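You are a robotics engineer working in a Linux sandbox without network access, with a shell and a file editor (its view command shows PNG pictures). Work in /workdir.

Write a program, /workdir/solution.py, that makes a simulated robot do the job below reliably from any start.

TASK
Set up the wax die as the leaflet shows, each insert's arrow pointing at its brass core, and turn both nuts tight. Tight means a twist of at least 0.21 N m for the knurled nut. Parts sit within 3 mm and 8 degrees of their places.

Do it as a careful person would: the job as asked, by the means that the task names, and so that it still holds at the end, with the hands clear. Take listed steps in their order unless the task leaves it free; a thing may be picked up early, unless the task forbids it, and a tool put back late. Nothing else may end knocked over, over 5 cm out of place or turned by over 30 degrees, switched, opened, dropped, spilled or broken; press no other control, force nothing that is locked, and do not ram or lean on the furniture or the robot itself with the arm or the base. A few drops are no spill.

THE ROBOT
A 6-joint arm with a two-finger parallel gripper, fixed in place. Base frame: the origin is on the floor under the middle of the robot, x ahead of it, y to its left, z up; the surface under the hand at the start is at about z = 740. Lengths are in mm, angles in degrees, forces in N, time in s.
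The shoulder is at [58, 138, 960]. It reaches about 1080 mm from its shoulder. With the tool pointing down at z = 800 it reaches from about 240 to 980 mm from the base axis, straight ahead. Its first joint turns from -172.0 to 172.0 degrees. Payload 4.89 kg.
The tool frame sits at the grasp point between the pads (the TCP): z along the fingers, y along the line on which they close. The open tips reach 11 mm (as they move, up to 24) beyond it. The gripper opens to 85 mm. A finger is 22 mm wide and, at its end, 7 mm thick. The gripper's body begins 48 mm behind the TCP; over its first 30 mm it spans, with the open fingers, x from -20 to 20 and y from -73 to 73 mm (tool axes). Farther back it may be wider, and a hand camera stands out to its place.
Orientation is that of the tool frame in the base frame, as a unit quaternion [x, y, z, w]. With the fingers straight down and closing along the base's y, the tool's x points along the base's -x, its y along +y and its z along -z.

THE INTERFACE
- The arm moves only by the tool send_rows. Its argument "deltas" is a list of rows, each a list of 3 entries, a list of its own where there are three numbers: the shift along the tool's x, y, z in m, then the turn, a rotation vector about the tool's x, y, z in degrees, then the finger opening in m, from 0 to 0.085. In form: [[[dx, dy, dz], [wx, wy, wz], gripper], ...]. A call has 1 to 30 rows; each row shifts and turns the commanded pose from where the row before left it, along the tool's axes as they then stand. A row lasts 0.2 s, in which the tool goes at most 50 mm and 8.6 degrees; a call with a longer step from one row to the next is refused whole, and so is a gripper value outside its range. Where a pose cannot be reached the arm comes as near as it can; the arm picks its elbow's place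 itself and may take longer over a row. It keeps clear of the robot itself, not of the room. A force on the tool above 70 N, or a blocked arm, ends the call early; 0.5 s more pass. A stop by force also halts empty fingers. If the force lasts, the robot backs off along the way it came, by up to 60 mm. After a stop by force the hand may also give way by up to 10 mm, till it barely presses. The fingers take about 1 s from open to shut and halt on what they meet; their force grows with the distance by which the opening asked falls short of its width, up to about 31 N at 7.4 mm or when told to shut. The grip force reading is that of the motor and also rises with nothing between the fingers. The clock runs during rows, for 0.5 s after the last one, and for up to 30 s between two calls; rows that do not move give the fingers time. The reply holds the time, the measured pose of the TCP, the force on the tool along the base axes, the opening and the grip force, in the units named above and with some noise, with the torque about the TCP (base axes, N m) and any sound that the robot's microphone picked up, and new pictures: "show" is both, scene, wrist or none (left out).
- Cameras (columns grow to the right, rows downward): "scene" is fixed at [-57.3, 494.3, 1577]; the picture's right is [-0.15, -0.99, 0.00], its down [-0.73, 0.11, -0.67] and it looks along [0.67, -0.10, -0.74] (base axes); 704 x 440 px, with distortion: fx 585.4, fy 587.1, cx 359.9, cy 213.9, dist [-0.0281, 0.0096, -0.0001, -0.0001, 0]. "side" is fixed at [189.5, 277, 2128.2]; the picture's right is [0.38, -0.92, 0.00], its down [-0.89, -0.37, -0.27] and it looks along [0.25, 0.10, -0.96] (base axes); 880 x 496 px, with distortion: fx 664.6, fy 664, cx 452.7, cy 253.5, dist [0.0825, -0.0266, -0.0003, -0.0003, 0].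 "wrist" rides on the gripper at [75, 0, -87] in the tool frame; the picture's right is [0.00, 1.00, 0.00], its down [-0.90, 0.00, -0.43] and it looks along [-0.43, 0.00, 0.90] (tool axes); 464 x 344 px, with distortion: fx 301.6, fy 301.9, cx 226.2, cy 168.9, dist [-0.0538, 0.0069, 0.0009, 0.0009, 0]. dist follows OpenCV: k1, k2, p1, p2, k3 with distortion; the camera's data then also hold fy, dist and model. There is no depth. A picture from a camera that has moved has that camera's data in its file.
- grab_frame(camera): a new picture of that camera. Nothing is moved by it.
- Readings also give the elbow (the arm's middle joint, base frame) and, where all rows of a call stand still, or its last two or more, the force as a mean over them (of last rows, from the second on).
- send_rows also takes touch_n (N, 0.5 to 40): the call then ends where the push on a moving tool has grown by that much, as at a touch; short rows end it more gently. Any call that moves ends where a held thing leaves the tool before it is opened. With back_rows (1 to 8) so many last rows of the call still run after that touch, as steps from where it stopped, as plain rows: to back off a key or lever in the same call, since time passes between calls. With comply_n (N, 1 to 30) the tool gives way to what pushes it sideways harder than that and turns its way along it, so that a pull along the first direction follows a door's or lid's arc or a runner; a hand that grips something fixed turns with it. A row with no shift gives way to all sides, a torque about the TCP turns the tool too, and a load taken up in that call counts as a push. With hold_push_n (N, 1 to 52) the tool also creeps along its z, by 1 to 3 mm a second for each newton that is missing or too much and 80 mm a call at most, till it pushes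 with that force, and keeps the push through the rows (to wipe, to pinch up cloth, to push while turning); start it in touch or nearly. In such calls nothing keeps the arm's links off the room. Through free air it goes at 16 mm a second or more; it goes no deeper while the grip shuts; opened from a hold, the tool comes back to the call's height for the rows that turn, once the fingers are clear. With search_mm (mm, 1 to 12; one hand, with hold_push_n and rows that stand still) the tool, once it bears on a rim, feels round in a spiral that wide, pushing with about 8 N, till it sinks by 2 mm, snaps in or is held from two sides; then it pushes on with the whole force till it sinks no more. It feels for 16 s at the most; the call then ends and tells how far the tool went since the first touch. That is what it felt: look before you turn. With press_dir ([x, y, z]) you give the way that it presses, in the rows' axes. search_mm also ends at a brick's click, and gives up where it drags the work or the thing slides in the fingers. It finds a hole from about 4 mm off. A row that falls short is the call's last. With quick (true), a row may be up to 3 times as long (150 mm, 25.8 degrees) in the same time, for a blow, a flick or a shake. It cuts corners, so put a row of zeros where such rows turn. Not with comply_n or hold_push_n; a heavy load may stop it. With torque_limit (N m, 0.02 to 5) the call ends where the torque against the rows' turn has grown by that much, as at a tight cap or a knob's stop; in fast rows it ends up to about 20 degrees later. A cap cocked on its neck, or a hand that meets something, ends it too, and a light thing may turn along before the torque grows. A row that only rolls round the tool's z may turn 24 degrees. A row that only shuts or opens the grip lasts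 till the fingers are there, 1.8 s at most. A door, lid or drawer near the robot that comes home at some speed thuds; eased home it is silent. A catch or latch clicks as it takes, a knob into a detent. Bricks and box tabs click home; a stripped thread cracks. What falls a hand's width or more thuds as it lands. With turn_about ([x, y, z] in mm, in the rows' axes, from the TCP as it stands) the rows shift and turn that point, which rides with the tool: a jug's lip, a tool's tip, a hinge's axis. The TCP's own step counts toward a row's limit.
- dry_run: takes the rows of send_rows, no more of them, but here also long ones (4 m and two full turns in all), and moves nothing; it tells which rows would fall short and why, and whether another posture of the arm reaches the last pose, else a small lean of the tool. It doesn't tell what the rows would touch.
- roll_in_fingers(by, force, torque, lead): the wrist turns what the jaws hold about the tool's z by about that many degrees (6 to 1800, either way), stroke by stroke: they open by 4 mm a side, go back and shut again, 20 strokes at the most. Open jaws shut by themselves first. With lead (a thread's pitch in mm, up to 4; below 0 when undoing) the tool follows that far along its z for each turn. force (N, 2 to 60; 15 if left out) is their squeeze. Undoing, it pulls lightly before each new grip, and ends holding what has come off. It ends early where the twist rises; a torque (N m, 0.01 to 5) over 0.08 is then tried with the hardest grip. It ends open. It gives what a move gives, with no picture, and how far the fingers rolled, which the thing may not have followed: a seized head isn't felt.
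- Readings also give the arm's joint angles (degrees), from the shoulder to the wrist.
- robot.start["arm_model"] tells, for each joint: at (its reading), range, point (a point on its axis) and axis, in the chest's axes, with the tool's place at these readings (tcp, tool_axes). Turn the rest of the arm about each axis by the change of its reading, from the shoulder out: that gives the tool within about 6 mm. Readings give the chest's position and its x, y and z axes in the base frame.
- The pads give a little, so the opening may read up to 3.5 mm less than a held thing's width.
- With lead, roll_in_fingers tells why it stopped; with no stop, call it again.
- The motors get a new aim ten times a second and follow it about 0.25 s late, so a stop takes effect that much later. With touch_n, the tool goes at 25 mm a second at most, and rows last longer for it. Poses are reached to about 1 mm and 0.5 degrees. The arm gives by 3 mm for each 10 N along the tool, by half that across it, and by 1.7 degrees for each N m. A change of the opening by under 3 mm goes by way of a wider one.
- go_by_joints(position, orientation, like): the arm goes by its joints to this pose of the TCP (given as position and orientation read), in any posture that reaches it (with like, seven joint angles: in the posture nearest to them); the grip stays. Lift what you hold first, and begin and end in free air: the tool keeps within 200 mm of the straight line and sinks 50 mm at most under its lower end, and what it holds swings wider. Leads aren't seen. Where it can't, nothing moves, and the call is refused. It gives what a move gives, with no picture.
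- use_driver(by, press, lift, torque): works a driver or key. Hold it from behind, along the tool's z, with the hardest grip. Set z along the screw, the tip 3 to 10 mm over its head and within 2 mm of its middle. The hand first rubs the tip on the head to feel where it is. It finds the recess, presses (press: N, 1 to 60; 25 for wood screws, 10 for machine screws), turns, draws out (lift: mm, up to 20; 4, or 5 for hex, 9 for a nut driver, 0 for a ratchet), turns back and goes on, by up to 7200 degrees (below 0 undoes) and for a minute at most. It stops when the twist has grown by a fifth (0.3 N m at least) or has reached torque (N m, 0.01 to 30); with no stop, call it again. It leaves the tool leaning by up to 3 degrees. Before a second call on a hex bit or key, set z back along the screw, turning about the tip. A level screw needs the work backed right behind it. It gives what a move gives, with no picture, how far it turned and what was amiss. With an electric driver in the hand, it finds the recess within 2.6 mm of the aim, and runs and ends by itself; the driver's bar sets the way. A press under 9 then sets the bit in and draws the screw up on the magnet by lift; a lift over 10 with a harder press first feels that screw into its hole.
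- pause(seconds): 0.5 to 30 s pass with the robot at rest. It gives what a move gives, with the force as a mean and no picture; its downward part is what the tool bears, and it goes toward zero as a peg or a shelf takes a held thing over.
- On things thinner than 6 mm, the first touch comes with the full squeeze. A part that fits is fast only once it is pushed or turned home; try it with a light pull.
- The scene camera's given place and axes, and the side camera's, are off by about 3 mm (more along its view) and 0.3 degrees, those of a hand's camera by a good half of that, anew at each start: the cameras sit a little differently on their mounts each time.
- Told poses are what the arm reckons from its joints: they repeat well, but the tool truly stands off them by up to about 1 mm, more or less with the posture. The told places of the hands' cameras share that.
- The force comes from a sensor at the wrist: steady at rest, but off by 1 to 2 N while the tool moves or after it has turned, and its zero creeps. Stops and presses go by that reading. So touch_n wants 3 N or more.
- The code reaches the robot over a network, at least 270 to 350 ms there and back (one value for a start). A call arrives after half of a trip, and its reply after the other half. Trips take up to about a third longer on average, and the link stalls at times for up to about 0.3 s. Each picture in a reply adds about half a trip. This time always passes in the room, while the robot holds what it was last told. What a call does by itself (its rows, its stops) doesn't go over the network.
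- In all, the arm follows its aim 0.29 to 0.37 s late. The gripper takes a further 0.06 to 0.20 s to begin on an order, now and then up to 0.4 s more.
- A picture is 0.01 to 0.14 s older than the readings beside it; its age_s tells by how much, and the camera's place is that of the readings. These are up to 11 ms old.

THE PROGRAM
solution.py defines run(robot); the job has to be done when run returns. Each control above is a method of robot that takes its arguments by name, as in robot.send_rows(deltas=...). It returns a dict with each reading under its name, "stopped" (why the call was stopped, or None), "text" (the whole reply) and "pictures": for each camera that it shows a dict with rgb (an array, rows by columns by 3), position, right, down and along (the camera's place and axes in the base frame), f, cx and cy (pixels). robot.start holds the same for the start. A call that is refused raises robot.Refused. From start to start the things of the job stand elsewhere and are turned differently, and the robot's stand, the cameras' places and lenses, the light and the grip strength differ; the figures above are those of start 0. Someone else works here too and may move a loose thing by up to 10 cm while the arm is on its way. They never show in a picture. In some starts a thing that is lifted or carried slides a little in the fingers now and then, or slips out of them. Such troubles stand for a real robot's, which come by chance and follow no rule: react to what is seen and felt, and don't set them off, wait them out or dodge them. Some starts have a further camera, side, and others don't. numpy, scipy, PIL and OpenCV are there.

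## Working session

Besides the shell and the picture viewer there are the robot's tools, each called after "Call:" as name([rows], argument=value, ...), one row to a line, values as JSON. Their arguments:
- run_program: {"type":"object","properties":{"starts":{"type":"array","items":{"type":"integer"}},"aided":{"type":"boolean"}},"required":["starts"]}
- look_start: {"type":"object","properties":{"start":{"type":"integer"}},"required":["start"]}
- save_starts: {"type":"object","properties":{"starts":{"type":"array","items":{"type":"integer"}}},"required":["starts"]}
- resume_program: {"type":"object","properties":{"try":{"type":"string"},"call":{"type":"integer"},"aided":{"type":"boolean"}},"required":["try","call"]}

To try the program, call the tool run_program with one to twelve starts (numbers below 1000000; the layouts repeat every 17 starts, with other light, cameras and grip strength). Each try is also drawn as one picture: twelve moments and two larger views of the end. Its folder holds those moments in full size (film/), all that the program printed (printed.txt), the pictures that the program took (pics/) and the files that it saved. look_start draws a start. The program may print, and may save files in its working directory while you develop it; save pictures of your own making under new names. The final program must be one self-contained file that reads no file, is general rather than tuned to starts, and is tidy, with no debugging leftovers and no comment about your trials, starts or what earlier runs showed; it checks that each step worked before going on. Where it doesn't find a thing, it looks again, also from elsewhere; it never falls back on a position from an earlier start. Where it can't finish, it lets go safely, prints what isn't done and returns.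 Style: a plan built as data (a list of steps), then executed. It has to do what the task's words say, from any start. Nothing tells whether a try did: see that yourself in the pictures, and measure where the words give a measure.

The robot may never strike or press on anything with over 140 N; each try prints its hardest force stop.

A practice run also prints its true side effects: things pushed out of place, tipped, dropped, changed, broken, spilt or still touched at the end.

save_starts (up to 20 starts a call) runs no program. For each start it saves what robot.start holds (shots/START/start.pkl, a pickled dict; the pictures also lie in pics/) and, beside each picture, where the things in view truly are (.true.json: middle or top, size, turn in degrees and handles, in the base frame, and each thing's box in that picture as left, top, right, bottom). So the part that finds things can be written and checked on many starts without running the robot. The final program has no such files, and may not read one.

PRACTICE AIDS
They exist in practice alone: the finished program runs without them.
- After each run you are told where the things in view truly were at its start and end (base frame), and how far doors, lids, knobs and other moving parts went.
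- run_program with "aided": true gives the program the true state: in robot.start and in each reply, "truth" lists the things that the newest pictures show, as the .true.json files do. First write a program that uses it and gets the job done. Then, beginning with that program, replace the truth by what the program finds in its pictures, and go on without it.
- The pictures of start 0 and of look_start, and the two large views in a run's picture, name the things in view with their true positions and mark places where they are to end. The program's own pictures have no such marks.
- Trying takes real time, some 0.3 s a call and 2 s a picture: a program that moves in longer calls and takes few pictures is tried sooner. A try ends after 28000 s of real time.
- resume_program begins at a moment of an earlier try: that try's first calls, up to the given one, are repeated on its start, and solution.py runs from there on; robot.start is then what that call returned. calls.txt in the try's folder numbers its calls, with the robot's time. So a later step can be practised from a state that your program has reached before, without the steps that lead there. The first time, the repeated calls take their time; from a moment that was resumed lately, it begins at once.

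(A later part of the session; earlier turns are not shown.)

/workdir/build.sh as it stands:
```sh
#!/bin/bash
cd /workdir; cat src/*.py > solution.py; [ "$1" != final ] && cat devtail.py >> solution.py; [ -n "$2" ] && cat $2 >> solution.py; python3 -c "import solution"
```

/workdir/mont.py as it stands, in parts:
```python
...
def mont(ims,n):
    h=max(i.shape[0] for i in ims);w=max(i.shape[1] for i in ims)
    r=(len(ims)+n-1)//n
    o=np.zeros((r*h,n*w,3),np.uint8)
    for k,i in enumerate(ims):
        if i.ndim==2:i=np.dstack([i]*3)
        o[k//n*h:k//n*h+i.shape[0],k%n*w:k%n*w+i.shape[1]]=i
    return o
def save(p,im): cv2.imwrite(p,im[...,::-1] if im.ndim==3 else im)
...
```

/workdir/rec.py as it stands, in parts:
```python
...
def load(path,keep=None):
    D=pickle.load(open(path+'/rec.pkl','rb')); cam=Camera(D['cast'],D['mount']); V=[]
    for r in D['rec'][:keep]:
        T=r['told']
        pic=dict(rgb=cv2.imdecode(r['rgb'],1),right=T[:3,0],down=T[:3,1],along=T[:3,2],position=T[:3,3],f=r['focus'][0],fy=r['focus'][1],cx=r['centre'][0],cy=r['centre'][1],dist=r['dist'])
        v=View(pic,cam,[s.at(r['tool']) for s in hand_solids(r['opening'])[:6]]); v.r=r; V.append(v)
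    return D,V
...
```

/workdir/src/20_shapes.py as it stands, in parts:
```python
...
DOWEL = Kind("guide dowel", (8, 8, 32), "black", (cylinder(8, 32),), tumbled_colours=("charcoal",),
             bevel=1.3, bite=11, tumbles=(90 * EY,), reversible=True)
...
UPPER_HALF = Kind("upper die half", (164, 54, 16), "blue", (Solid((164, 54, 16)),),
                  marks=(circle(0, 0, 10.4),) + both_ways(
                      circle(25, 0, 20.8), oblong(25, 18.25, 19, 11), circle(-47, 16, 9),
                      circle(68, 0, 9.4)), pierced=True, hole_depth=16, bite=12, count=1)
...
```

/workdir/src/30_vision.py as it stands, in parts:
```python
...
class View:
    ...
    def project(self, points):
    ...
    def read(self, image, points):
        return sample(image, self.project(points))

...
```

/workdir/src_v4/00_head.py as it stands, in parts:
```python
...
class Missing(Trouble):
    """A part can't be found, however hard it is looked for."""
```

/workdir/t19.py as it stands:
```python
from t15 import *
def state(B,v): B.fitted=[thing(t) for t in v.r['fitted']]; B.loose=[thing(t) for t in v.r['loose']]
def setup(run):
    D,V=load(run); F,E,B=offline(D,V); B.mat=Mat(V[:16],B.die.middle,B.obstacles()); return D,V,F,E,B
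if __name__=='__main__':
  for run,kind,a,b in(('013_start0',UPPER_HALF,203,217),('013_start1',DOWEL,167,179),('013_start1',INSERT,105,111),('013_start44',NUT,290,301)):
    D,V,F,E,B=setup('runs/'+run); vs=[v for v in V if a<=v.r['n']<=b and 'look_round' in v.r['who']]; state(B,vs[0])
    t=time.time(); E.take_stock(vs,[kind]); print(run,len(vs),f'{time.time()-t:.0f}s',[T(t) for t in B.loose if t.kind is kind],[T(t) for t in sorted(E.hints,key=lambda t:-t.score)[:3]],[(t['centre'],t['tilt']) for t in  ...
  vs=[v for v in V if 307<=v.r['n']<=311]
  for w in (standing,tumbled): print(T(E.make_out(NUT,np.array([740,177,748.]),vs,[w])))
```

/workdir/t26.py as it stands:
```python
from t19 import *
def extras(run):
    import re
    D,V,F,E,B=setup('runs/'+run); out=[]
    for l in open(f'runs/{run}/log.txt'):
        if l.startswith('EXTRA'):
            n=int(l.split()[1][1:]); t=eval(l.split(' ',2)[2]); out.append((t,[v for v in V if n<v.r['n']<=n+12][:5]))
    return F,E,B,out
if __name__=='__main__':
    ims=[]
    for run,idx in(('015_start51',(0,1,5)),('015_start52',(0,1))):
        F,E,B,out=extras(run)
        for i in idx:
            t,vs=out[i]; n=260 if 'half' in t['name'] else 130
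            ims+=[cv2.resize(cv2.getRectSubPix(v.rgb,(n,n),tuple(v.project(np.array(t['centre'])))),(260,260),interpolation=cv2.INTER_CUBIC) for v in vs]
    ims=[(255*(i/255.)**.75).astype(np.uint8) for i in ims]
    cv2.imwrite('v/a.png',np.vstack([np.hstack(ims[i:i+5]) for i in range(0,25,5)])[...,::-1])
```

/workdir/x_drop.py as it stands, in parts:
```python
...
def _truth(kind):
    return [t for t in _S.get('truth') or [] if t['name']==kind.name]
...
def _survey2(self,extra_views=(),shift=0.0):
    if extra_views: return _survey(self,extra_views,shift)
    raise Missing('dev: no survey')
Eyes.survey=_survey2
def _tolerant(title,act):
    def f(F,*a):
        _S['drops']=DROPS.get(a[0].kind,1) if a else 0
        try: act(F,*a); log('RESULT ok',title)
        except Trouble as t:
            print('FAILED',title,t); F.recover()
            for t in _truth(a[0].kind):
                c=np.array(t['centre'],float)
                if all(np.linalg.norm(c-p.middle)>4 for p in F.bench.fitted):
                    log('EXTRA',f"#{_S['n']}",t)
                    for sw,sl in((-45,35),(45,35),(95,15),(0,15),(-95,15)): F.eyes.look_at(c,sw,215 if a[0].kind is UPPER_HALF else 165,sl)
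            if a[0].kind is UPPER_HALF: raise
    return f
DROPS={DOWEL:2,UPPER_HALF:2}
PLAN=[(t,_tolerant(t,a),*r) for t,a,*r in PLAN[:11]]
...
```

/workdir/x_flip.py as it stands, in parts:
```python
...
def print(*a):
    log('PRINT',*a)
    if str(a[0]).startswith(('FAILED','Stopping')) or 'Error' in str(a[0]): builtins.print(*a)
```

Call:
run_program(starts=[56,57,58], aided=true)

```text
start 56: the program ran to its end; ended at 771 s after 215 calls; force stops 0; side effects: none; picture: runs/017_start56/film.png
truly, at the start (base frame, mm): ring core middle [450.0, 759.0, 757.0], turned 87.0 degrees; guide dowel middle [514.0, 350.0, 756.0], turned -147.0 degrees; head insert middle [529.0, 429.0, 756.0], turned -119.0 degrees; ring core middle [613.0, 601.0, 757.0], turned -86.0 degrees; guide dowel middle [543.0, 524.0, 764.0], turned 86.0 degrees; head insert middle [643.0, 579.0, 756.0], turned 23.0 degrees; upper die half middle [827.0, 212.0, 748.0], turned 43.0 degrees; nozzle bush middle [429.0, 403.0, 752.0], turned -61.0 degrees; knurled nut middle [636.0, 309.0, 748.0], turned -163.0 degrees; knurled nut middle [885.0, 361.0, 748.0], turned -159.0 degrees; cast ribbed ring middle [292.0, 679.0, 744.0], turned -132.0 degrees; parts block middle [481.0, 630.0, 749.0], turned -45.0 degrees; cast signet ring middle [334.0, 722.0, 743.0], turned 14.0 degrees; cast oval ring middle [263.0, 734.0, 746.0], turned -86.0 degrees; cast oval ring middle [375.0, 762.0, 746.0], turned -123.0 degrees; broken ring middle [305.0, 778.0, 744.0], turned 143.0 degrees
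truly, at the end (base frame, mm): ring core middle [450.0, 759.0, 757.0], turned 87.0 degrees; guide dowel middle [499.0, 372.0, 744.0], turned -7.0 degrees; head insert middle [301.0, 486.0, 756.0], turned -139.0 degrees; ring core middle [613.0, 601.0, 757.0], turned -86.0 degrees; guide dowel middle [543.0, 524.0, 764.0], turned 86.0 degrees; head insert middle [643.0, 579.0, 756.0], turned 23.0 degrees; upper die half middle [827.0, 212.0, 748.0], turned 43.0 degrees; nozzle bush middle [429.0, 403.0, 752.0], turned -61.0 degrees; knurled nut middle [636.0, 309.0, 748.0], turned -163.0 degrees; knurled nut middle [618.0, 166.0, 748.0], turned -145.0 degrees; parts block middle [481.0, 630.0, 749.0], turned -45.0 degrees
real 1009 cpu 434

start 57: the program ran to its end; ended at 810 s after 215 calls; force stops 0; side effects: none; picture: runs/017_start57/film.png
truly, at the start (base frame, mm): ring core middle [633.0, 635.0, 763.0], turned -43.0 degrees; guide dowel middle [699.0, 371.0, 756.0], turned 177.0 degrees; head insert middle [687.0, 675.0, 756.0], turned 173.0 degrees; ring core middle [760.0, 506.0, 757.0], turned 90.0 degrees; guide dowel middle [670.0, 740.0, 756.0], turned 163.0 degrees; head insert middle [620.0, 452.0, 756.0], turned -139.0 degrees; upper die half middle [959.0, 170.0, 748.0], turned -144.0 degrees; nozzle bush middle [716.0, 263.0, 752.0], turned 179.0 degrees; knurled nut middle [860.0, 196.0, 748.0], turned 27.0 degrees; knurled nut middle [915.0, 305.0, 748.0], turned 66.0 degrees
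truly, at the end (base frame, mm): ring core middle [633.0, 635.0, 763.0], turned -43.0 degrees; guide dowel middle [699.0, 371.0, 756.0], turned 177.0 degrees; head insert middle [442.0, 414.0, 756.0], turned -125.0 degrees; ring core middle [760.0, 506.0, 757.0], turned 90.0 degrees; guide dowel middle [670.0, 740.0, 756.0], turned 163.0 degrees; head insert middle [620.0, 452.0, 756.0], turned -139.0 degrees; upper die half middle [959.0, 170.0, 748.0], turned -144.0 degrees; nozzle bush middle [716.0, 263.0, 752.0], turned 179.0 degrees; knurled nut middle [860.0, 196.0, 748.0], turned 27.0 degrees; knurled nut middle [547.0, 308.0, 748.0], turned 65.0 degrees; parts block middle [599.0, 560.0, 749.0], turned -43.0 degrees
real 1044 cpu 460

start 58: the program ran to its end; ended at 906 s after 233 calls; force stops 0; side effects: none; picture: runs/017_start58/film.png
truly, at the start (base frame, mm): ring core middle [559.0, 537.0, 757.0], turned 63.0 degrees; guide dowel middle [579.0, 524.0, 744.0], turned -17.0 degrees; head insert middle [558.0, 615.0, 756.0], turned -152.0 degrees; ring core middle [597.0, 591.0, 757.0], turned 127.0 degrees; guide dowel middle [562.0, 478.0, 764.0], turned 18.0 degrees; head insert middle [425.0, 515.0, 762.0], turned 44.0 degrees; upper die half middle [491.0, 249.0, 748.0], turned -3.0 degrees; nozzle bush middle [518.0, 687.0, 752.0], turned 44.0 degrees; knurled nut middle [760.0, 203.0, 748.0], turned -86.0 degrees; knurled nut middle [916.0, 292.0, 748.0], turned 39.0 degrees; parts block middle [389.0, 518.0, 749.0], turned -46.0 degrees; cast ribbed ring middle [292.0, 608.0, 744.0], turned -132.0 degrees; cast signet ring middle [335.0, 651.0, 743.0], turned 14.0 degrees; cast oval ring middle [376.0,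 691.0, 746.0], turned -123.0 degrees; cast oval ring middle [263.0, 664.0, 746.0], turned -86.0 degrees; broken ring middle [306.0, 707.0, 744.0], turned 143.0 degrees
truly, at the end (base frame, mm): ring core middle [559.0, 537.0, 757.0], turned 63.0 degrees; guide dowel middle [579.0, 524.0, 744.0], turned -17.0 degrees; head insert middle [555.0, 115.0, 756.0], turned -140.0 degrees; ring core middle [597.0, 591.0, 757.0], turned 127.0 degrees; guide dowel middle [562.0, 478.0, 764.0], turned 18.0 degrees; head insert middle [425.0, 515.0, 762.0], turned 44.0 degrees; upper die half middle [491.0, 249.0, 748.0], turned -3.0 degrees; nozzle bush middle [518.0, 687.0, 752.0], turned 44.0 degrees; knurled nut middle [661.0, 96.0, 748.0], turned -85.0 degrees; knurled nut middle [916.0, 292.0, 748.0], turned 39.0 degrees; parts block middle [389.0, 518.0, 749.0], turned -46.0 degrees
real 1124 cpu 499
```

```bash
cd /workdir && ./lg 017_start56 017_start57 017_start58
```

```text
== 017_start56
PRETEND
 pick yaw/lean 30 [ 18. -31. 0.] w28 o40 gap1 cost22.2 STAGE
 inspect #60 nut[617.9 166.5 753.7] t90 s1.00 -> nut[618.8 164.5 754. ] t90.1 s0.68 TRUE-est [ 0.2 -0.5 -0. ] t90
PRETEND
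 pick yaw/lean 50 [ 35. -29. 0.] w28 o40 gap3.8 cost17.6 STAGE
PRINT Trying again a move stopped in row 18: the held thing left the tool
ROUND #95 knurled nut [619. 165. 754.] nut[520.1 356. 752. ] t45 s0.67 TRUE [([636, 309, 748], 0), ([518, 352, 748], 0)]
 inspect #99 nut[520.1 356. 752. ] t45 s0.67 -> nut[517.9 352. 748. ] s0.96 TRUE-est [ 0.1 -0. -0. ] t0
RESULT fetched TRUE-est [0.2 0.3 0. ] t1
 inspect #114 insert[529.3 428.7 755.9] s0.69 -> insert[529.5 428.6 756.1] s0.83 TRUE-est [-0.5 0.4 -0.1] t0
PRETEND
 pick yaw/lean 62 [-48. 26. 0.] w10 o22 gap15.8 cost37 STAGE
 inspect #137 insert[300.4 485.4 749. ] t90 s1.00 -> insert[301.1 486.8 748.9] t90.2 s0.82 TRUE-est [-0.1 -0.8 0.1] t90
PRETEND
 pick yaw/lean 42 [-30. 33. 0.] w10 o22 gap0.7 cost15.2 STAGE
 inspect #161 insert[512.1 315.2 756. ] s1.00 -> insert[513.6 315.9 756.2] t179.9 s0.84 
 pick yaw/lean 41 [-36. 41. 0.] w10 o22 gap6.2 cost27.9 STAGE
 inspect #183 insert[300.4 485.4 749. ] t90 s1.00 -> insert[301.2 486.8 748.9] t89.9 s0.81 TRUE-est [-0.2 0.2 0.1] t90
 pick yaw/lean 42 [-30. 34. 0.] w10 o22 gap0.7 cost15.2 STAGE
 inspect #201 insert[512.1 315.2 756. ] s1.00 -> insert[511.7 315.2 756.2] s0.84 TRUE-est [-0.7 -0.2 -0.2] t0
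RESULT fetched TRUE-est [-1.1 -0.4 0.2] t0
PRINT The wax die is set up and both nuts are tight.
== 017_start57
PRETEND
 pick yaw/lean 30 [ 18. -31. 0.] w28 o40 gap0.9 cost22.2 STAGE
 inspect #62 nut[547.9 308. 753.7] t90 s1.00 -> nut[548.6 306.3 753.4] t90.1 s0.64 TRUE-est [-0.6 -0.3 0.6] t90
PRETEND
 pick yaw/lean 50 [ 34. -29. 0.] w28 o40 gap3.1 cost17.6 STAGE
 inspect #86 nut[463. 392.9 748. ] s1.00 -> nut[463.4 392.7 747.8] t180 s0.84 TRUE-est [-0.4 0.3 0.2] t180
 pick yaw/lean 30 [-27. 47. 0.] w28 o40 gap0.7 cost22.2 STAGE
 inspect #112 nut[569.1 286.8 753.7] t90 s1.00 -> nut[567.5 287.3 753.6] t90 s0.64 TRUE-est [-0.5 -0.3 0.4] t90
 pick yaw/lean 50 [-35. 29. 0.] w28 o40 gap3.4 cost17.6 STAGE
 inspect #128 nut[463. 392.9 748. ] s1.00 -> nut[463.1 393.7 747.4] s0.96 TRUE-est [-0.1 0.3 0.6] t0
RESULT fetched TRUE-est [-0.5 -0.2 0.6] t0
 inspect #146 insert[686.7 675.2 755.7] s0.81 -> insert[686.4 675.2 755.7] s0.87 TRUE-est [ 0.6 -0.2 0.3] t0
PRETEND
 pick yaw/lean 87 [ 9. -0. 0.] w18 o30 gap8 cost43.5 STAGE
 inspect #162 insert[441.8 414.1 756. ] t179.9 s1.00 -> insert[444.6 413.2 755.9] s0.88 TRUE-est [-0.6 -0.2 0.1] t0
PRETEND
 pick yaw/lean -44 [37. 39. -0.] w10 o22 gap5.9 cost29.5 STAGE
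 inspect #184 insert[738.7 117. 749. ] t90 s1.00 -> insert[739.8 117.9 748.7] t90.1 s0.82 TRUE-est [0.2 0.1 0.3] t90
 pick yaw/lean 35 [ 21. -29. 0.] w10 o22 gap0.7 cost17.2 STAGE
 inspect #203 insert[441.8 414.1 756. ] s1.00 -> insert[442.3 415.1 755.7] s0.86 TRUE-est [-0.3 -0.1 0.3] t0
RESULT fetched TRUE-est [-0.1 -0. -0.2] t0
PRINT The wax die is set up and both nuts are tight.
== 017_start58
PRETEND
 pick yaw/lean 60 [-39. 22. 0.] w28 o40 gap0.7 cost21.9 STAGE
 inspect #61 nut[661.4 95.3 753.7] t90 s1.00 -> nut[661.2 97.3 753.9] t90 s0.74 TRUE-est [-0.2 -0.3 0.1] t90
PRETEND
 pick yaw/lean 40 [-29. 34. 0.] w28 o40 gap3.7 cost17.6 STAGE
 inspect #83 nut[555.4 116.4 748. ] s1.00 -> nut[556. 117.1 748. ] t180 s0.87 TRUE-est [-0. -0.1 0. ] t180
 pick yaw/lean 30 [-27. 47. 0.] w28 o40 gap0.7 cost22.1 STAGE
 inspect #107 nut[703.8 137.7 753.7] t90 s1.00 -> nut[706.3 135.9 753.6] t90 s0.67 TRUE-est [-0.3 0.1 0.4] t90
 pick yaw/lean 50 [-35. 29. 0.] w28 o40 gap3.3 cost17.6 STAGE
 inspect #124 nut[597.8 116.5 748. ] s1.00 -> nut[597.5 117. 747.7] s0.82 TRUE-est [-0.5 0. 0.3] t0
RESULT fetched TRUE-est [-0.7 0.4 0.7] t1
 inspect #139 insert[558.2 615. 755.9] s0.85 -> insert[558.4 615.3 756.1] s0.87 TRUE-est [-0.4 -0.3 -0.1] t0
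PRETEND
 pick yaw/lean 26 [ 0. 0. -0.] w10 o22 gap10.1 cost41.3 STAGE
 inspect #155 insert[555.4 116.4 756. ] t180 s1.00 -> insert[556.9 116.3 756.1] s0.84 TRUE-est [ 0.1 -0.3 -0.1] t0
PRETEND
 pick yaw/lean 47 [-39. 37. 0.] w10 o22 gap6.1 cost27.8 STAGE
 inspect #177 insert[491.6 349.8 749. ] t90 s1.00 -> insert[491.4 350.3 748.9] t90.1 s0.82 TRUE-est [-0.4 -0.3 0.1] t90
 pick yaw/lean 47 [ 26. -25. 0.] w10 o22 gap0.7 cost15.4 STAGE
PRINT Trying again the head insert has moved
 inspect #186 insert[491.4 350.3 748.9] t90.1 s0.82 -> None TRUE-est [-44.4 71.7 0.1] t90
PRINT The head insert isn't where it was; looking round
ROUND #192 head insert [491. 350. 749.] insert[446.5 422. 749.1] t90 s0.65 TRUE [([447, 422, 749], 90), ([425, 515, 762], 0)]
 inspect #202 insert[446.5 422. 749.1] t90 s0.65 -> insert[446.7 422. 748.9] t90.1 s0.79 TRUE-est [0.3 0. 0.1] t90
 pick yaw/lean 60 [ 39. -22. 0.] w10 o22 gap0.7 cost15.3 STAGE
 inspect #220 insert[555.4 116.4 756. ] s1.00 -> insert[557. 116.7 755.8] s0.86 TRUE-est [-0. 0.3 0.2] t0
RESULT fetched TRUE-est [-0.1 -0.1 0.3] t0
PRINT The wax die is set up and both nuts are tight.
```

```bash
cd /workdir && python3 - <<'E'
s=open('x_drop.py').read()
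s=s.replace("    raise Missing('dev: no survey')","    if traceback.extract_stack()[-2].name=='find': raise Missing('dev: no survey')")
s=s.replace("DROPS={DOWEL:2,UPPER_HALF:2}","DROPS={}")
s=s.replace("for t in _truth(a[0].kind):\n","for t in [t for t in _truth(a[0].kind) if t['tilt']>2 or np.linalg.norm((t['centre']-_S['dropped'])[:2])<70]:\n")
open('x_drop.py','w').write(s)
E
./build.sh dev x_drop.py
```

```text
(no output)
```

Call:
run_program(starts=[59,60,61,62,63,64,65,66], aided=true)

```text
start 59: the program ran to its end; ended at 2693 s after 938 calls; force stops 0; side effects: none; picture: runs/018_start59/film.png
truly, at the start (base frame, mm): ring core middle [596.0, 627.0, 757.0], turned -47.0 degrees; guide dowel middle [747.0, 399.0, 764.0], turned -25.0 degrees; head insert middle [527.0, 401.0, 756.0], turned -160.0 degrees; ring core middle [691.0, 540.0, 763.0], turned -42.0 degrees; guide dowel middle [756.0, 434.0, 756.0], turned 65.0 degrees; head insert middle [655.0, 500.0, 762.0], turned 48.0 degrees; upper die half middle [773.0, 130.0, 748.0], turned 0.0 degrees; nozzle bush middle [665.0, 400.0, 749.0], turned 9.0 degrees; knurled nut middle [843.0, 20.0, 748.0], turned -115.0 degrees; knurled nut middle [947.0, 192.0, 748.0], turned 119.0 degrees; broken ring middle [393.0, 664.0, 744.0], turned 148.0 degrees; cast oval ring middle [404.0, 593.0, 746.0], turned -86.0 degrees; peg board middle [276.0, 827.0, 756.0], turned -45.0 degrees; cast ribbed ring middle [433.0, 538.0, 744.0], turned -132.0 degrees; broken ring middle [447.0, 636.0, 744.0], turned 143.0 degrees; cast ribbed ring middle [431.0, 704.0, 744.0], turned 179.0 degrees
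truly, at the end (base frame, mm): ring core middle [778.0, 304.0, 773.0], turned -35.0 degrees; guide dowel middle [782.0, 277.0, 772.0], turned -77.0 degrees; head insert middle [791.0, 317.0, 772.0], turned -45.0 degrees; ring core middle [743.0, 339.0, 773.0], turned -92.0 degrees; guide dowel middle [738.0, 366.0, 772.0], turned -40.0 degrees; head insert middle [730.0, 326.0, 772.0], turned 135.0 degrees; upper die half middle [761.0, 322.0, 778.0], turned -45.0 degrees; nozzle bush middle [761.0, 322.0, 786.0], turned 172.0 degrees; knurled nut middle [808.0, 274.0, 801.0], turned -70.0 degrees; knurled nut middle [712.0, 370.0, 801.0], turned 35.0 degrees; parts block middle [619.0, 500.0, 749.0], turned -42.0 degrees
real 3426 cpu 829

start 60: the program ran to its end; ended at 2210 s after 772 calls; force stops 0; side effects: none; picture: runs/018_start60/film.png
truly, at the start (base frame, mm): ring core middle [537.0, 602.0, 757.0], turned -140.0 degrees; guide dowel middle [496.0, 419.0, 756.0], turned -129.0 degrees; head insert middle [469.0, 578.0, 756.0], turned -172.0 degrees; ring core middle [661.0, 559.0, 763.0], turned -45.0 degrees; guide dowel middle [590.0, 656.0, 756.0], turned -33.0 degrees; head insert middle [623.0, 521.0, 762.0], turned 45.0 degrees; upper die half middle [544.0, 251.0, 748.0], turned -17.0 degrees; nozzle bush middle [622.0, 600.0, 758.0], turned 111.0 degrees; knurled nut middle [777.0, 155.0, 748.0], turned -22.0 degrees; knurled nut middle [879.0, 358.0, 748.0], turned 19.0 degrees; cast ribbed ring middle [398.0, 573.0, 744.0], turned -132.0 degrees; cast oval ring middle [369.0, 628.0, 746.0], turned -86.0 degrees; cast signet ring middle [441.0, 616.0, 743.0], turned 14.0 degrees; broken ring middle [412.0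, 671.0, 744.0], turned 143.0 degrees; broken ring middle [358.0, 699.0, 744.0], turned 148.0 degrees; cast oval ring middle [482.0, 656.0, 746.0], turned -123.0 degrees
truly, at the end (base frame, mm): ring core middle [707.0, 375.0, 773.0], turned -103.0 degrees; guide dowel middle [703.0, 402.0, 772.0], turned 126.0 degrees; head insert middle [755.0, 352.0, 772.0], turned -45.0 degrees; ring core middle [742.0, 340.0, 773.0], turned -39.0 degrees; guide dowel middle [747.0, 313.0, 772.0], turned -64.0 degrees; head insert middle [694.0, 362.0, 772.0], turned 135.0 degrees; upper die half middle [724.0, 358.0, 778.0], turned 135.0 degrees; nozzle bush middle [724.0, 359.0, 786.0], turned -22.0 degrees; knurled nut middle [677.0, 405.0, 801.0], turned -27.0 degrees; knurled nut middle [784.0, 357.0, 756.0], turned -55.0 degrees; parts block middle [587.0, 523.0, 749.0], turned -45.0 degrees
FAILED screw on the second nut dev: no survey
real 2911 cpu 703

start 61: the program ran to its end; ended at 3187 s after 1040 calls; force stops 0; side effects: none; picture: runs/018_start61/film.png
truly, at the start (base frame, mm): ring core middle [799.0, 694.0, 757.0], turned -37.0 degrees; guide dowel middle [648.0, 425.0, 756.0], turned -34.0 degrees; head insert middle [555.0, 581.0, 756.0], turned 68.0 degrees; ring core middle [794.0, 524.0, 757.0], turned 124.0 degrees; guide dowel middle [747.0, 215.0, 756.0], turned 42.0 degrees; head insert middle [803.0, 455.0, 756.0], turned 52.0 degrees; upper die half middle [618.0, 276.0, 748.0], turned -126.0 degrees; nozzle bush middle [843.0, 435.0, 752.0], turned -59.0 degrees; knurled nut middle [785.0, 25.0, 748.0], turned 143.0 degrees; knurled nut middle [1058.0, 121.0, 748.0], turned 153.0 degrees; cast ribbed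 ring middle [469.0, 573.0, 744.0], turned -132.0 degrees; cast oval ring middle [440.0, 628.0, 746.0], turned -86.0 degrees; cast signet ring middle [511.0, 616.0, 743.0], turned 14.0 degrees; parts block middle [658.0, 523.0, 749.0], turned -45.0 degrees; broken ring middle [483.0, 671.0, 744.0], turned 143.0 degrees; cast oval ring middle [552.0, 656.0, 746.0], turned -123.0 degrees
truly, at the end (base frame, mm): ring core middle [813.0, 339.0, 773.0], turned -37.0 degrees; guide dowel middle [773.0, 402.0, 772.0], turned -56.0 degrees; head insert middle [787.0, 401.0, 786.0], turned -9.0 degrees; ring core middle [778.0, 375.0, 773.0], turned -38.0 degrees; guide dowel middle [817.0, 312.0, 772.0], turned 59.0 degrees; head insert middle [765.0, 362.0, 772.0], turned 134.0 degrees; upper die half middle [794.0, 355.0, 804.0], turned 137.0 degrees; nozzle bush middle [843.0, 435.0, 752.0], turned -59.0 degrees; knurled nut middle [785.0, 25.0, 748.0], turned 143.0 degrees; knurled nut middle [1058.0, 121.0, 748.0], turned 153.0 degrees; parts block middle [658.0, 523.0, 749.0], turned -45.0 degrees
FAILED fit the second head insert dev: no survey
FAILED fit the upper die half dev: no survey
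Stopping: dev: no survey. Not done: fit the upper die half; fit the nozzle bush; screw on the first nut; screw on the second nut.
real 3668 cpu 836

start 62: the program ran to its end; ended at 890 s after 300 calls; force stops 0; side effects: none; picture: runs/018_start62/film.png
truly, at the start (base frame, mm): ring core middle [510.0, 564.0, 763.0], turned -43.0 degrees; guide dowel middle [560.0, 722.0, 756.0], turned 16.0 degrees; head insert middle [472.0, 524.0, 762.0], turned 47.0 degrees; ring core middle [651.0, 480.0, 757.0], turned -43.0 degrees; guide dowel middle [718.0, 270.0, 764.0], turned 15.0 degrees; head insert middle [581.0, 435.0, 764.0], turned 19.0 degrees; upper die half middle [696.0, 129.0, 748.0], turned 26.0 degrees; nozzle bush middle [712.0, 384.0, 752.0], turned 175.0 degrees; knurled nut middle [792.0, 63.0, 748.0], turned 173.0 degrees; knurled nut middle [894.0, 143.0, 748.0], turned 164.0 degrees
truly, at the end (base frame, mm): ring core middle [609.0, 562.0, 750.0], turned -162.0 degrees; guide dowel middle [560.0, 722.0, 756.0], turned 16.0 degrees; head insert middle [472.0, 524.0, 762.0], turned 47.0 degrees; ring core middle [652.0, 481.0, 757.0], turned -43.0 degrees; guide dowel middle [718.0, 270.0, 764.0], turned 15.0 degrees; head insert middle [581.0, 435.0, 764.0], turned 19.0 degrees; upper die half middle [696.0, 129.0, 748.0], turned 26.0 degrees; nozzle bush middle [712.0, 384.0, 752.0], turned 175.0 degrees; knurled nut middle [792.0, 63.0, 748.0], turned 173.0 degrees; knurled nut middle [894.0, 143.0, 748.0], turned 164.0 degrees; parts block middle [475.0, 488.0, 749.0], turned -43.0 degrees
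FAILED fit the first ring core dev: no survey
FAILED fit the second ring core dev: no survey
FAILED fit the first head insert dev: no survey
FAILED fit the second head insert dev: no survey
FAILED fit the first guide dowel dev: no survey
FAILED fit the second guide dowel dev: no survey
FAILED fit the upper die half dev: no survey
Stopping: dev: no survey. Not done: fit the upper die half; fit the nozzle bush; screw on the first nut; screw on the second nut.
real 1320 cpu 296

start 63: the program ran to its end; ended at 2667 s after 923 calls; force stops 0; side effects: none; picture: runs/018_start63/film.png
truly, at the start (base frame, mm): ring core middle [542.0, 721.0, 757.0], turned -122.0 degrees; guide dowel middle [742.0, 451.0, 756.0], turned -76.0 degrees; head insert middle [397.0, 639.0, 756.0], turned 40.0 degrees; ring core middle [605.0, 541.0, 757.0], turned -57.0 degrees; guide dowel middle [346.0, 372.0, 756.0], turned 83.0 degrees; head insert middle [620.0, 500.0, 756.0], turned 56.0 degrees; upper die half middle [602.0, 167.0, 748.0], turned -152.0 degrees; nozzle bush middle [707.0, 367.0, 760.0], turned -19.0 degrees; knurled nut middle [798.0, 362.0, 748.0], turned -119.0 degrees; knurled nut middle [827.0, 227.0, 748.0], turned -78.0 degrees; cast oval ring middle [263.0, 664.0, 746.0], turned -86.0 degrees; cast ribbed ring middle [292.0, 608.0, 744.0], turned -132.0 degrees; broken ring middle [251.0, 734.0, 744.0], turned 148.0 degrees; broken ring middle [305.0, 707.0, 744.0], turned 143.0 degrees; cast signet ring middle [334.0, 651.0, 743.0], turned 14.0 degrees; cast ribbed ring middle [289.0, 775.0, 744.0], turned 179.0 degrees
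truly, at the end (base frame, mm): ring core middle [601.0, 410.0, 773.0], turned -124.0 degrees; guide dowel middle [640.0, 348.0, 772.0], turned -112.0 degrees; head insert middle [588.0, 397.0, 772.0], turned 135.0 degrees; ring core middle [636.0, 375.0, 773.0], turned -79.0 degrees; guide dowel middle [596.0, 437.0, 772.0], turned 158.0 degrees; head insert middle [649.0, 387.0, 772.0], turned -45.0 degrees; upper die half middle [618.0, 393.0, 778.0], turned -45.0 degrees; nozzle bush middle [618.0, 393.0, 786.0], turned -153.0 degrees; knurled nut middle [570.0, 441.0, 801.0], turned -133.0 degrees; knurled nut middle [667.0, 345.0, 801.0], turned -43.0 degrees; parts block middle [481.0, 559.0, 749.0], turned -45.0 degrees
real 3498 cpu 909

start 64: the program ran to its end; ended at 2689 s after 935 calls; force stops 0; side effects: none; picture: runs/018_start64/film.png
truly, at the start (base frame, mm): ring core middle [623.0, 668.0, 763.0], turned -45.0 degrees; guide dowel middle [740.0, 610.0, 756.0], turned -16.0 degrees; head insert middle [504.0, 645.0, 756.0], turned 144.0 degrees; ring core middle [745.0, 547.0, 757.0], turned 70.0 degrees; guide dowel middle [526.0, 461.0, 756.0], turned 71.0 degrees; head insert middle [608.0, 338.0, 756.0], turned 122.0 degrees; upper die half middle [851.0, 462.0, 748.0], turned 142.0 degrees; nozzle bush middle [558.0, 695.0, 752.0], turned -97.0 degrees; knurled nut middle [819.0, 226.0, 748.0], turned -132.0 degrees; knurled nut middle [984.0, 298.0, 748.0], turned -119.0 degrees
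truly, at the end (base frame, mm): ring core middle [707.0, 445.0, 773.0], turned 37.0 degrees; guide dowel middle [747.0, 383.0, 772.0], turned -104.0 degrees; head insert middle [755.0, 423.0, 772.0], turned -45.0 degrees; ring core middle [743.0, 410.0, 773.0], turned 80.0 degrees; guide dowel middle [703.0, 472.0, 772.0], turned -131.0 degrees; head insert middle [695.0, 433.0, 772.0], turned 135.0 degrees; upper die half middle [725.0, 428.0, 778.0], turned 135.0 degrees; nozzle bush middle [726.0, 428.0, 786.0], turned 129.0 degrees; knurled nut middle [677.0, 476.0, 801.0], turned -132.0 degrees; knurled nut middle [700.0, 368.0, 749.0], turned -132.0 degrees; parts block middle [587.0, 594.0, 749.0], turned -45.0 degrees
FAILED screw on the second nut dev: no survey
real 3415 cpu 864

start 65: the program ran to its end; ended at 2382 s after 864 calls; force stops 0; side effects: none; picture: runs/018_start65/film.png
truly, at the start (base frame, mm): ring core middle [446.0, 633.0, 763.0], turned -45.0 degrees; guide dowel middle [282.0, 395.0, 756.0], turned -127.0 degrees; head insert middle [375.0, 615.0, 756.0], turned -91.0 degrees; ring core middle [613.0, 515.0, 757.0], turned 155.0 degrees; guide dowel middle [501.0, 692.0, 756.0], turned -150.0 degrees; head insert middle [443.0, 381.0, 756.0], turned -35.0 degrees; upper die half middle [736.0, 280.0, 748.0], turned 30.0 degrees; nozzle bush middle [570.0, 467.0, 752.0], turned -98.0 degrees; knurled nut middle [741.0, 81.0, 748.0], turned 120.0 degrees; knurled nut middle [617.0, 135.0, 748.0], turned -96.0 degrees
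truly, at the end (base frame, mm): ring core middle [530.0, 410.0, 773.0], turned -25.0 degrees; guide dowel middle [526.0, 437.0, 772.0], turned -34.0 degrees; head insert middle [578.0, 388.0, 772.0], turned -45.0 degrees; ring core middle [565.0, 375.0, 773.0], turned -88.0 degrees; guide dowel middle [563.0, 496.0, 744.0], turned -93.0 degrees; head insert middle [517.0, 397.0, 772.0], turned 135.0 degrees; upper die half middle [548.0, 393.0, 778.0], turned -45.0 degrees; nozzle bush middle [549.0, 393.0, 786.0], turned -152.0 degrees; knurled nut middle [500.0, 441.0, 801.0], turned 23.0 degrees; knurled nut middle [596.0, 344.0, 801.0], turned 122.0 degrees; parts block middle [410.0, 559.0, 749.0], turned -45.0 degrees
FAILED fit the second guide dowel dev: no survey
real 3211 cpu 748

start 66: the program ran to its end; ended at 2707 s after 886 calls; force stops 0; side effects: none; picture: runs/018_start66/film.png
truly, at the start (base frame, mm): ring core middle [781.0, 665.0, 757.0], turned 110.0 degrees; guide dowel middle [476.0, 666.0, 756.0], turned 148.0 degrees; head insert middle [727.0, 759.0, 756.0], turned 41.0 degrees; ring core middle [724.0, 608.0, 757.0], turned 101.0 degrees; guide dowel middle [525.0, 446.0, 756.0], turned 164.0 degrees; head insert middle [639.0, 624.0, 762.0], turned 45.0 degrees; upper die half middle [598.0, 387.0, 748.0], turned -116.0 degrees; nozzle bush middle [839.0, 452.0, 760.0], turned 51.0 degrees; knurled nut middle [893.0, 307.0, 748.0], turned -91.0 degrees; knurled nut middle [925.0, 262.0, 748.0], turned -165.0 degrees; cast ribbed ring middle [433.0, 679.0, 744.0], turned -132.0 degrees
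truly, at the end (base frame, mm): ring core middle [743.0, 481.0, 773.0], turned 135.0 degrees; guide dowel middle [738.0, 508.0, 772.0], turned -136.0 degrees; head insert middle [791.0, 458.0, 772.0], turned -45.0 degrees; ring core middle [778.0, 445.0, 773.0], turned -169.0 degrees; guide dowel middle [782.0, 419.0, 772.0], turned -17.0 degrees; head insert middle [729.0, 468.0, 772.0], turned 135.0 degrees; upper die half middle [755.0, 460.0, 804.0], turned 130.0 degrees; nozzle bush middle [839.0, 452.0, 760.0], turned 51.0 degrees; knurled nut middle [893.0, 307.0, 748.0], turned -91.0 degrees; knurled nut middle [925.0, 262.0, 748.0], turned -165.0 degrees; parts block middle [602.0, 626.0, 749.0], turned -45.0 degrees
FAILED fit the upper die half dev: no survey
Stopping: dev: no survey. Not done: fit the upper die half; fit the nozzle bush; screw on the first nut; screw on the second nut.
real 3383 cpu 672
```

```bash
cd /workdir; grep -c ^DROP runs/018_*/log.txt | tr '\n' ' '; grep -h 'PRINT' runs/018_*/log.txt | sed 's/row [0-9]*/row/' | sort | uniq -c | sort -rn | grep -v FAILED | cut -c1-130; grep -c shove runs/018_*/log.txt | tr '\n' ' '; for s in 60 61 62 64 65 66; do W=170 ./lg 018_start$s | python3 -c "
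import sys
L=sys.stdin.read().split('\n'); print(L[0]); k=0
for i,l in enumerate(L):
    if 'FAILED' in l and k<1+('61' in L[0]):
        k+=1; j=max([j for j in range(i) if L[j].startswith('DROP')] or [0]); b=L[j:i+2]; print('\n'.join(b if len(b)<11 else b[:7]+['...']+b[-3:]))
"; done
```

```text
runs/018_start59/log.txt:10 runs/018_start60/log.txt:10 runs/018_start61/log.txt:7 runs/018_start62/log.txt:1 runs/018_start63/log.txt:10 runs/018_start64/log.txt:10 runs/018_start65/log.txt:10 runs/018_start66/log.txt:7      65 PRINT Trying again: dev drop
     10 PRINT Trying again: a move stopped in row: the held thing left the tool
      5 PRINT Trying again: the upper die half won't go in
      5 PRINT The wax die is set up and both nuts are tight.
      3 PRINT Stopping: dev: no survey. Not done: fit the upper die half; fit the nozzle bush; screw on the first nut; screw on th
      3 PRINT No upper die half in sight; looking over the whole bench
      3 PRINT No head insert in sight; looking over the whole bench
      3 PRINT No guide dowel in sight; looking over the whole bench
      2 PRINT While setting it aside, a move stopped in row: the held thing left the tool
      2 PRINT Trying again: the ring core isn't in the fingers as it should be
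      2 PRINT Trying again: the guide dowel won't go in
      2 PRINT The upper die half isn't where it was; looking round
      2 PRINT The head insert isn't where it was; looking round
      2 PRINT The guide dowel isn't where it was; looking round
      2 PRINT No ring core in sight; looking over the whole bench
      2 PRINT No knurled nut in sight; looking over the whole bench
      1 PRINT Trying again: the head insert isn't in the fingers as it should be
      1 PRINT Trying again: the fingers met something on the way down to the nozzle bush
      1 PRINT Trying again: the fingers met something on the way down to the head insert
      1 PRINT The ring core isn't where it was; looking round
      1 PRINT The knurled nut isn't where it was; looking round
runs/018_start59/log.txt:0 runs/018_start60/log.txt:0 runs/018_start61/log.txt:0 runs/018_start62/log.txt:0 runs/018_start63/log.txt:0 runs/018_start64/log.txt:0 runs/018_start65/log.txt:0 runs/018_start66/log.txt:1 == 018_start60
DROP #733 knurled nut at die [68. -1.] [(array([-67., -0., 31.]), 0), (array([ 43., 41., -14.]), 180)]
PRINT Trying again: dev drop
ROUND #747 knurled nut [813. 376. 749.] TRUE [([677, 405, 801], 0), ([784, 357, 756], 180)]
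 inspect #761 nut[784.2 357.6 756.2] t180 s0.40 -> None TRUE-est [-0.2 -0.6 -0.2] t180
PRINT No knurled nut in sight; looking over the whole bench
PRINT FAILED screw on the second nut dev: no survey
EXTRA #761 {'name': 'knurled nut', 'centre': [784, 357, 756], 'size': [28, 28, 16], 'yaw': -55, 'tilt': 180, 'foot_top_z': [748, 764]}
== 018_start61
DROP #410 head insert at die [-23. 15.] [(array([-42., 12., 16.]), 0), (array([-25., -18., 2.]), 0)]
PRINT Trying again: dev drop
ROUND #436 head insert [555. 582. 756.] insert[774.4 396.4 786. ] s0.62 TRUE [([774, 396, 786], 0), ([765, 362, 772], 0)]
 inspect #456 insert[774.4 396.4 786. ] s0.62 -> None TRUE-est [-0.4 -0.4 0. ] t0
PRINT The head insert isn't where it was; looking round
ROUND #462 head insert [774. 396. 786.] insert[774.5 396.7 786. ] s0.59 TRUE [([774, 396, 786], 0), ([765, 362, 772], 0)]
 inspect #472 insert[774.5 396.7 786. ] s0.59 -> insert[774.2 396.5 786. ] s0.49 TRUE-est [-0.2 -0.5 0. ] t0
...
PRINT No head insert in sight; looking over the whole bench
PRINT FAILED fit the second head insert dev: no survey
EXTRA #491 {'name': 'head insert', 'centre': [774, 396, 786], 'size': [18, 10, 32], 'yaw': -17, 'tilt': 0, 'foot_top_z': [770, 802]}
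DROP #891 upper die half at die [-10. -28.] [(array([ -9., -55., -8.]), 34)]
PRINT Trying again: dev drop
ROUND #911 upper die half [618. 277. 748.] half[749.8 324.9 748.3] s0.57 TRUE [([750, 325, 762], 34)]
 inspect #925 half[749.8 324.9 748.3] s0.57 -> half[750.4 325.3 761.7] t33.9 s0.92 TRUE-est [-0.4 -0.3 0.3] t34
 pick yaw/lean -44 [ 24. -23. 0.] w54 o66 gap2.4 cost13.9 STAGE
 inspect #943 half[583.2 273.1 748. ] s1.00 -> half[583.1 273.1 748.1] s1.02 TRUE-est [-0.1 -1.1 -0.1] t0
PRINT Trying again: the upper die half won't go in
...
PRINT No upper die half in sight; looking over the whole bench
PRINT FAILED fit the upper die half dev: no survey
EXTRA #1029 {'name': 'upper die half', 'centre': [794, 355, 804], 'size': [164, 54, 16], 'yaw': 137, 'tilt': 9, 'foot_top_z': [784, 824]}
== 018_start62
DROP #51 ring core at die [-81. 11.] [(array([-113., 69., -20.]), 90), (array([-93., 89., -13.]), 0)]
PRINT Trying again: dev drop
ROUND #71 ring core [513. 563. 758.] core[652.6 476.1 756.5] s0.54 TRUE [([624, 481, 750], 90), ([652, 481, 757], 0)]
 inspect #85 core[652.6 476.1 756.5] s0.54 -> None TRUE-est [-0.6 4.9 0.5] t0
 inspect #95 core[623.4 475.2 749.9] t90 s0.36 -> None TRUE-est [28.6 5.8 7.1] t0
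PRINT No ring core in sight; looking over the whole bench
PRINT FAILED fit the first ring core dev: no survey
EXTRA #95 {'name': 'ring core', 'centre': [609, 562, 750], 'size': [20, 20, 34], 'yaw': -162, 'tilt': 90, 'foot_top_z': [736, 763]}
== 018_start64
DROP #883 knurled nut at die [ 36. -45.] [(array([-68., 0., 31.]), 0), (array([ 24., -60., -21.]), 9)]
PRINT Trying again: dev drop
ROUND #903 knurled nut [556. 343. 748.] nut[1005.3 428.4 753.8] t90 s0.63 TRUE [([677, 476, 801], 0), ([700, 368, 749], 9)]
 inspect #917 nut[1005.3 428.4 753.8] t90 s0.63 -> None TRUE-est [-305.3 -60.4 -4.8] t9
PRINT The knurled nut isn't where it was; looking round
ROUND #923 knurled nut [1005. 428. 754.] TRUE [([677, 476, 801], 0), ([700, 368, 749], 9)]
PRINT No knurled nut in sight; looking over the whole bench
PRINT FAILED screw on the second nut dev: no survey
EXTRA #923 {'name': 'knurled nut', 'centre': [700, 368, 749], 'size': [28, 28, 16], 'yaw': -132, 'tilt': 9, 'foot_top_z': [739, 759]}
== 018_start65
DROP #455 guide dowel at die [-51. 49.] [(array([-47., 16., 2.]), 0), (array([-56., 62., -15.]), 31)]
PRINT Trying again: dev drop
ROUND #481 guide dowel [501. 692. 755.] TRUE [([526, 437, 772], 0), ([552, 476, 755], 31)]
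 inspect #495 dowel[552.7 475.4 755.2] s0.41 -> None TRUE-est [-0.7 0.6 -0.2] t31
 inspect #505 dowel[546. 477.1 756.1] s0.32 -> None TRUE-est [ 6. -1.1 -1.1] t31
 inspect #515 dowel[562.7 471.9 744. ] t90 s0.15 -> None TRUE-est [-10.7 4.1 11. ] t31
PRINT No guide dowel in sight; looking over the whole bench
PRINT FAILED fit the second guide dowel dev: no survey
EXTRA #516 {'name': 'guide dowel', 'centre': [552, 476, 755], 'size': [8, 8, 32], 'yaw': -102, 'tilt': 31, 'foot_top_z': [739, 771]}
== 018_start66
DROP #531 upper die half at die [ -7. -19.] [(array([-38., -54., -9.]), 32)]
PRINT Trying again: dev drop
ROUND #551 upper die half [598. 387. 748.] half[693.9 451.7 748.1] s0.51; half[694. 452.5 761.1] t31.4 s0.94 TRUE [([694, 452, 761], 32)]
 inspect #571 half[694. 452.5 761.1] t31.4 s0.94 -> half[693.9 452.6 760.8] t31.3 s0.93 TRUE-est [ 0.1 -0.6 0.2] t32
 shove None
 inspect #583 half[693.9 451.7 748.1] s0.51 -> half[693.8 452.5 761. ] t31.4 s0.95 TRUE-est [ 0.2 -0.5 -0. ] t32
 pick yaw/lean 135 [ 22. -22. 0.] w54 o66 gap3 cost14.1 STAGE
...
PRINT No upper die half in sight; looking over the whole bench
PRINT FAILED fit the upper die half dev: no survey
EXTRA #875 {'name': 'upper die half', 'centre': [755, 460, 804], 'size': [164, 54, 16], 'yaw': 130, 'tilt': 173, 'foot_top_z': [785, 822]}
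```

```bash
cd /workdir && cat > t32.py <<'E'
from t26 import *
ims=[]
def cr(v,c,n): return cv2.resize(cv2.getRectSubPix(v.rgb,(n,n),tuple(v.project(np.array(c,float)))),(220,220),interpolation=cv2.INTER_CUBIC)
for a in sys.argv[1:]:
    run,i=a.split(':',1)
    if ',' in i:
        lo,hi,*c=eval(i); D,V=load('runs/'+run); vs=[v for v in V if lo<v.r['n']<=hi][:5]; n=130
    else:
        F,E,B,out=extras(run); t,vs=out[int(i)]; c=t['centre']; n=260 if 'half' in t['name'] else 130
    r=[cr(v,c,n) for v in vs]; ims+=r+[r[0]*0]*(5-len(r))
save('v/a.png',mont([(255*(i/255.)**.75).astype(np.uint8) for i in ims],5))
E
python3 t32.py 018_start60:0 018_start61:0 018_start62:75,85,640,481,755 018_start64:0 018_start65:0 018_start66:0; W=170 ./lg 018_start66 | sed -n '/DROP #531/,$p' | tail -n +8 | head -50;  W=170 ./lg 018_start61 | sed -n '/inspect #472/,/EXTRA/p' | head -8
```

```text
PRINT Trying again: a move stopped in row 9: the held thing left the tool
ROUND #606 upper die half [694. 452. 761.] half[659.7 415.3 747.8] s0.58 TRUE [([660, 415, 748], 180)]
 inspect #626 half[659.7 415.3 747.8] s0.58 -> half[659.8 415.3 748.1] s0.56 TRUE-est [ 0.2 -0.3 -0.1] t180
 pick yaw/lean -44 [ 0. -0. 0.] w54 o66 gap4 cost1.6 
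PRINT Trying again: the upper die half won't go in
 inspect #676 half[590.1 378.4 748. ] s1.00 -> half[588.2 375.5 748.2] s0.59 TRUE-est [ 0.8 -0.5 -0.2] t180
PRINT Trying again: the upper die half won't go in
 inspect #733 half[590.1 378.4 748. ] s1.00 -> half[590.6 378.9 748.2] s0.58 
PRINT Trying again: the upper die half won't go in
 inspect #784 half[590.1 378.4 749.4] t0.9 s1.00 -> half[591.2 378.8 748.3] s0.59 TRUE-est [ 0.8 0.2 -0.3] t180
PRINT Trying again: the upper die half won't go in
 inspect #837 half[590.1 378.4 748. ] s1.00 -> half[592.2 381.1 748.3] s0.58 TRUE-est [ 0.8 -0.1 -0.3] t180
PRINT Trying again: a move stopped in row 4: the held thing left the tool
ROUND #871 upper die half [592. 381. 748.] TRUE [([755, 460, 804], 173)]
PRINT No upper die half in sight; looking over the whole bench
PRINT FAILED fit the upper die half dev: no survey
EXTRA #875 {'name': 'upper die half', 'centre': [755, 460, 804], 'size': [164, 54, 16], 'yaw': 130, 'tilt': 173, 'foot_top_z': [785, 822]}
PRINT Stopping: dev: no survey. Not done: fit the upper die half; fit the nozzle bush; screw on the first nut; screw on the second nut.
 inspect #472 insert[774.5 396.7 786. ] s0.59 -> insert[774.2 396.5 786. ] s0.49 TRUE-est [-0.2 -0.5 0. ] t0
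 pick yaw/lean 72 [-0. -0. 0.] w18 o30 gap24.2 cost12.4 
PRINT Trying again: the fingers met something on the way down to the head insert
 inspect #491 insert[774.2 396.5 786. ] s0.49 -> None TRUE-est [-0.2 -0.5 0. ] t0
PRINT No head insert in sight; looking over the whole bench
PRINT FAILED fit the second head insert dev: no survey
EXTRA #491 {'name': 'head insert', 'centre': [774, 396, 786], 'size': [18, 10, 32], 'yaw': -17, 'tilt': 0, 'foot_top_z': [770, 802]}
```

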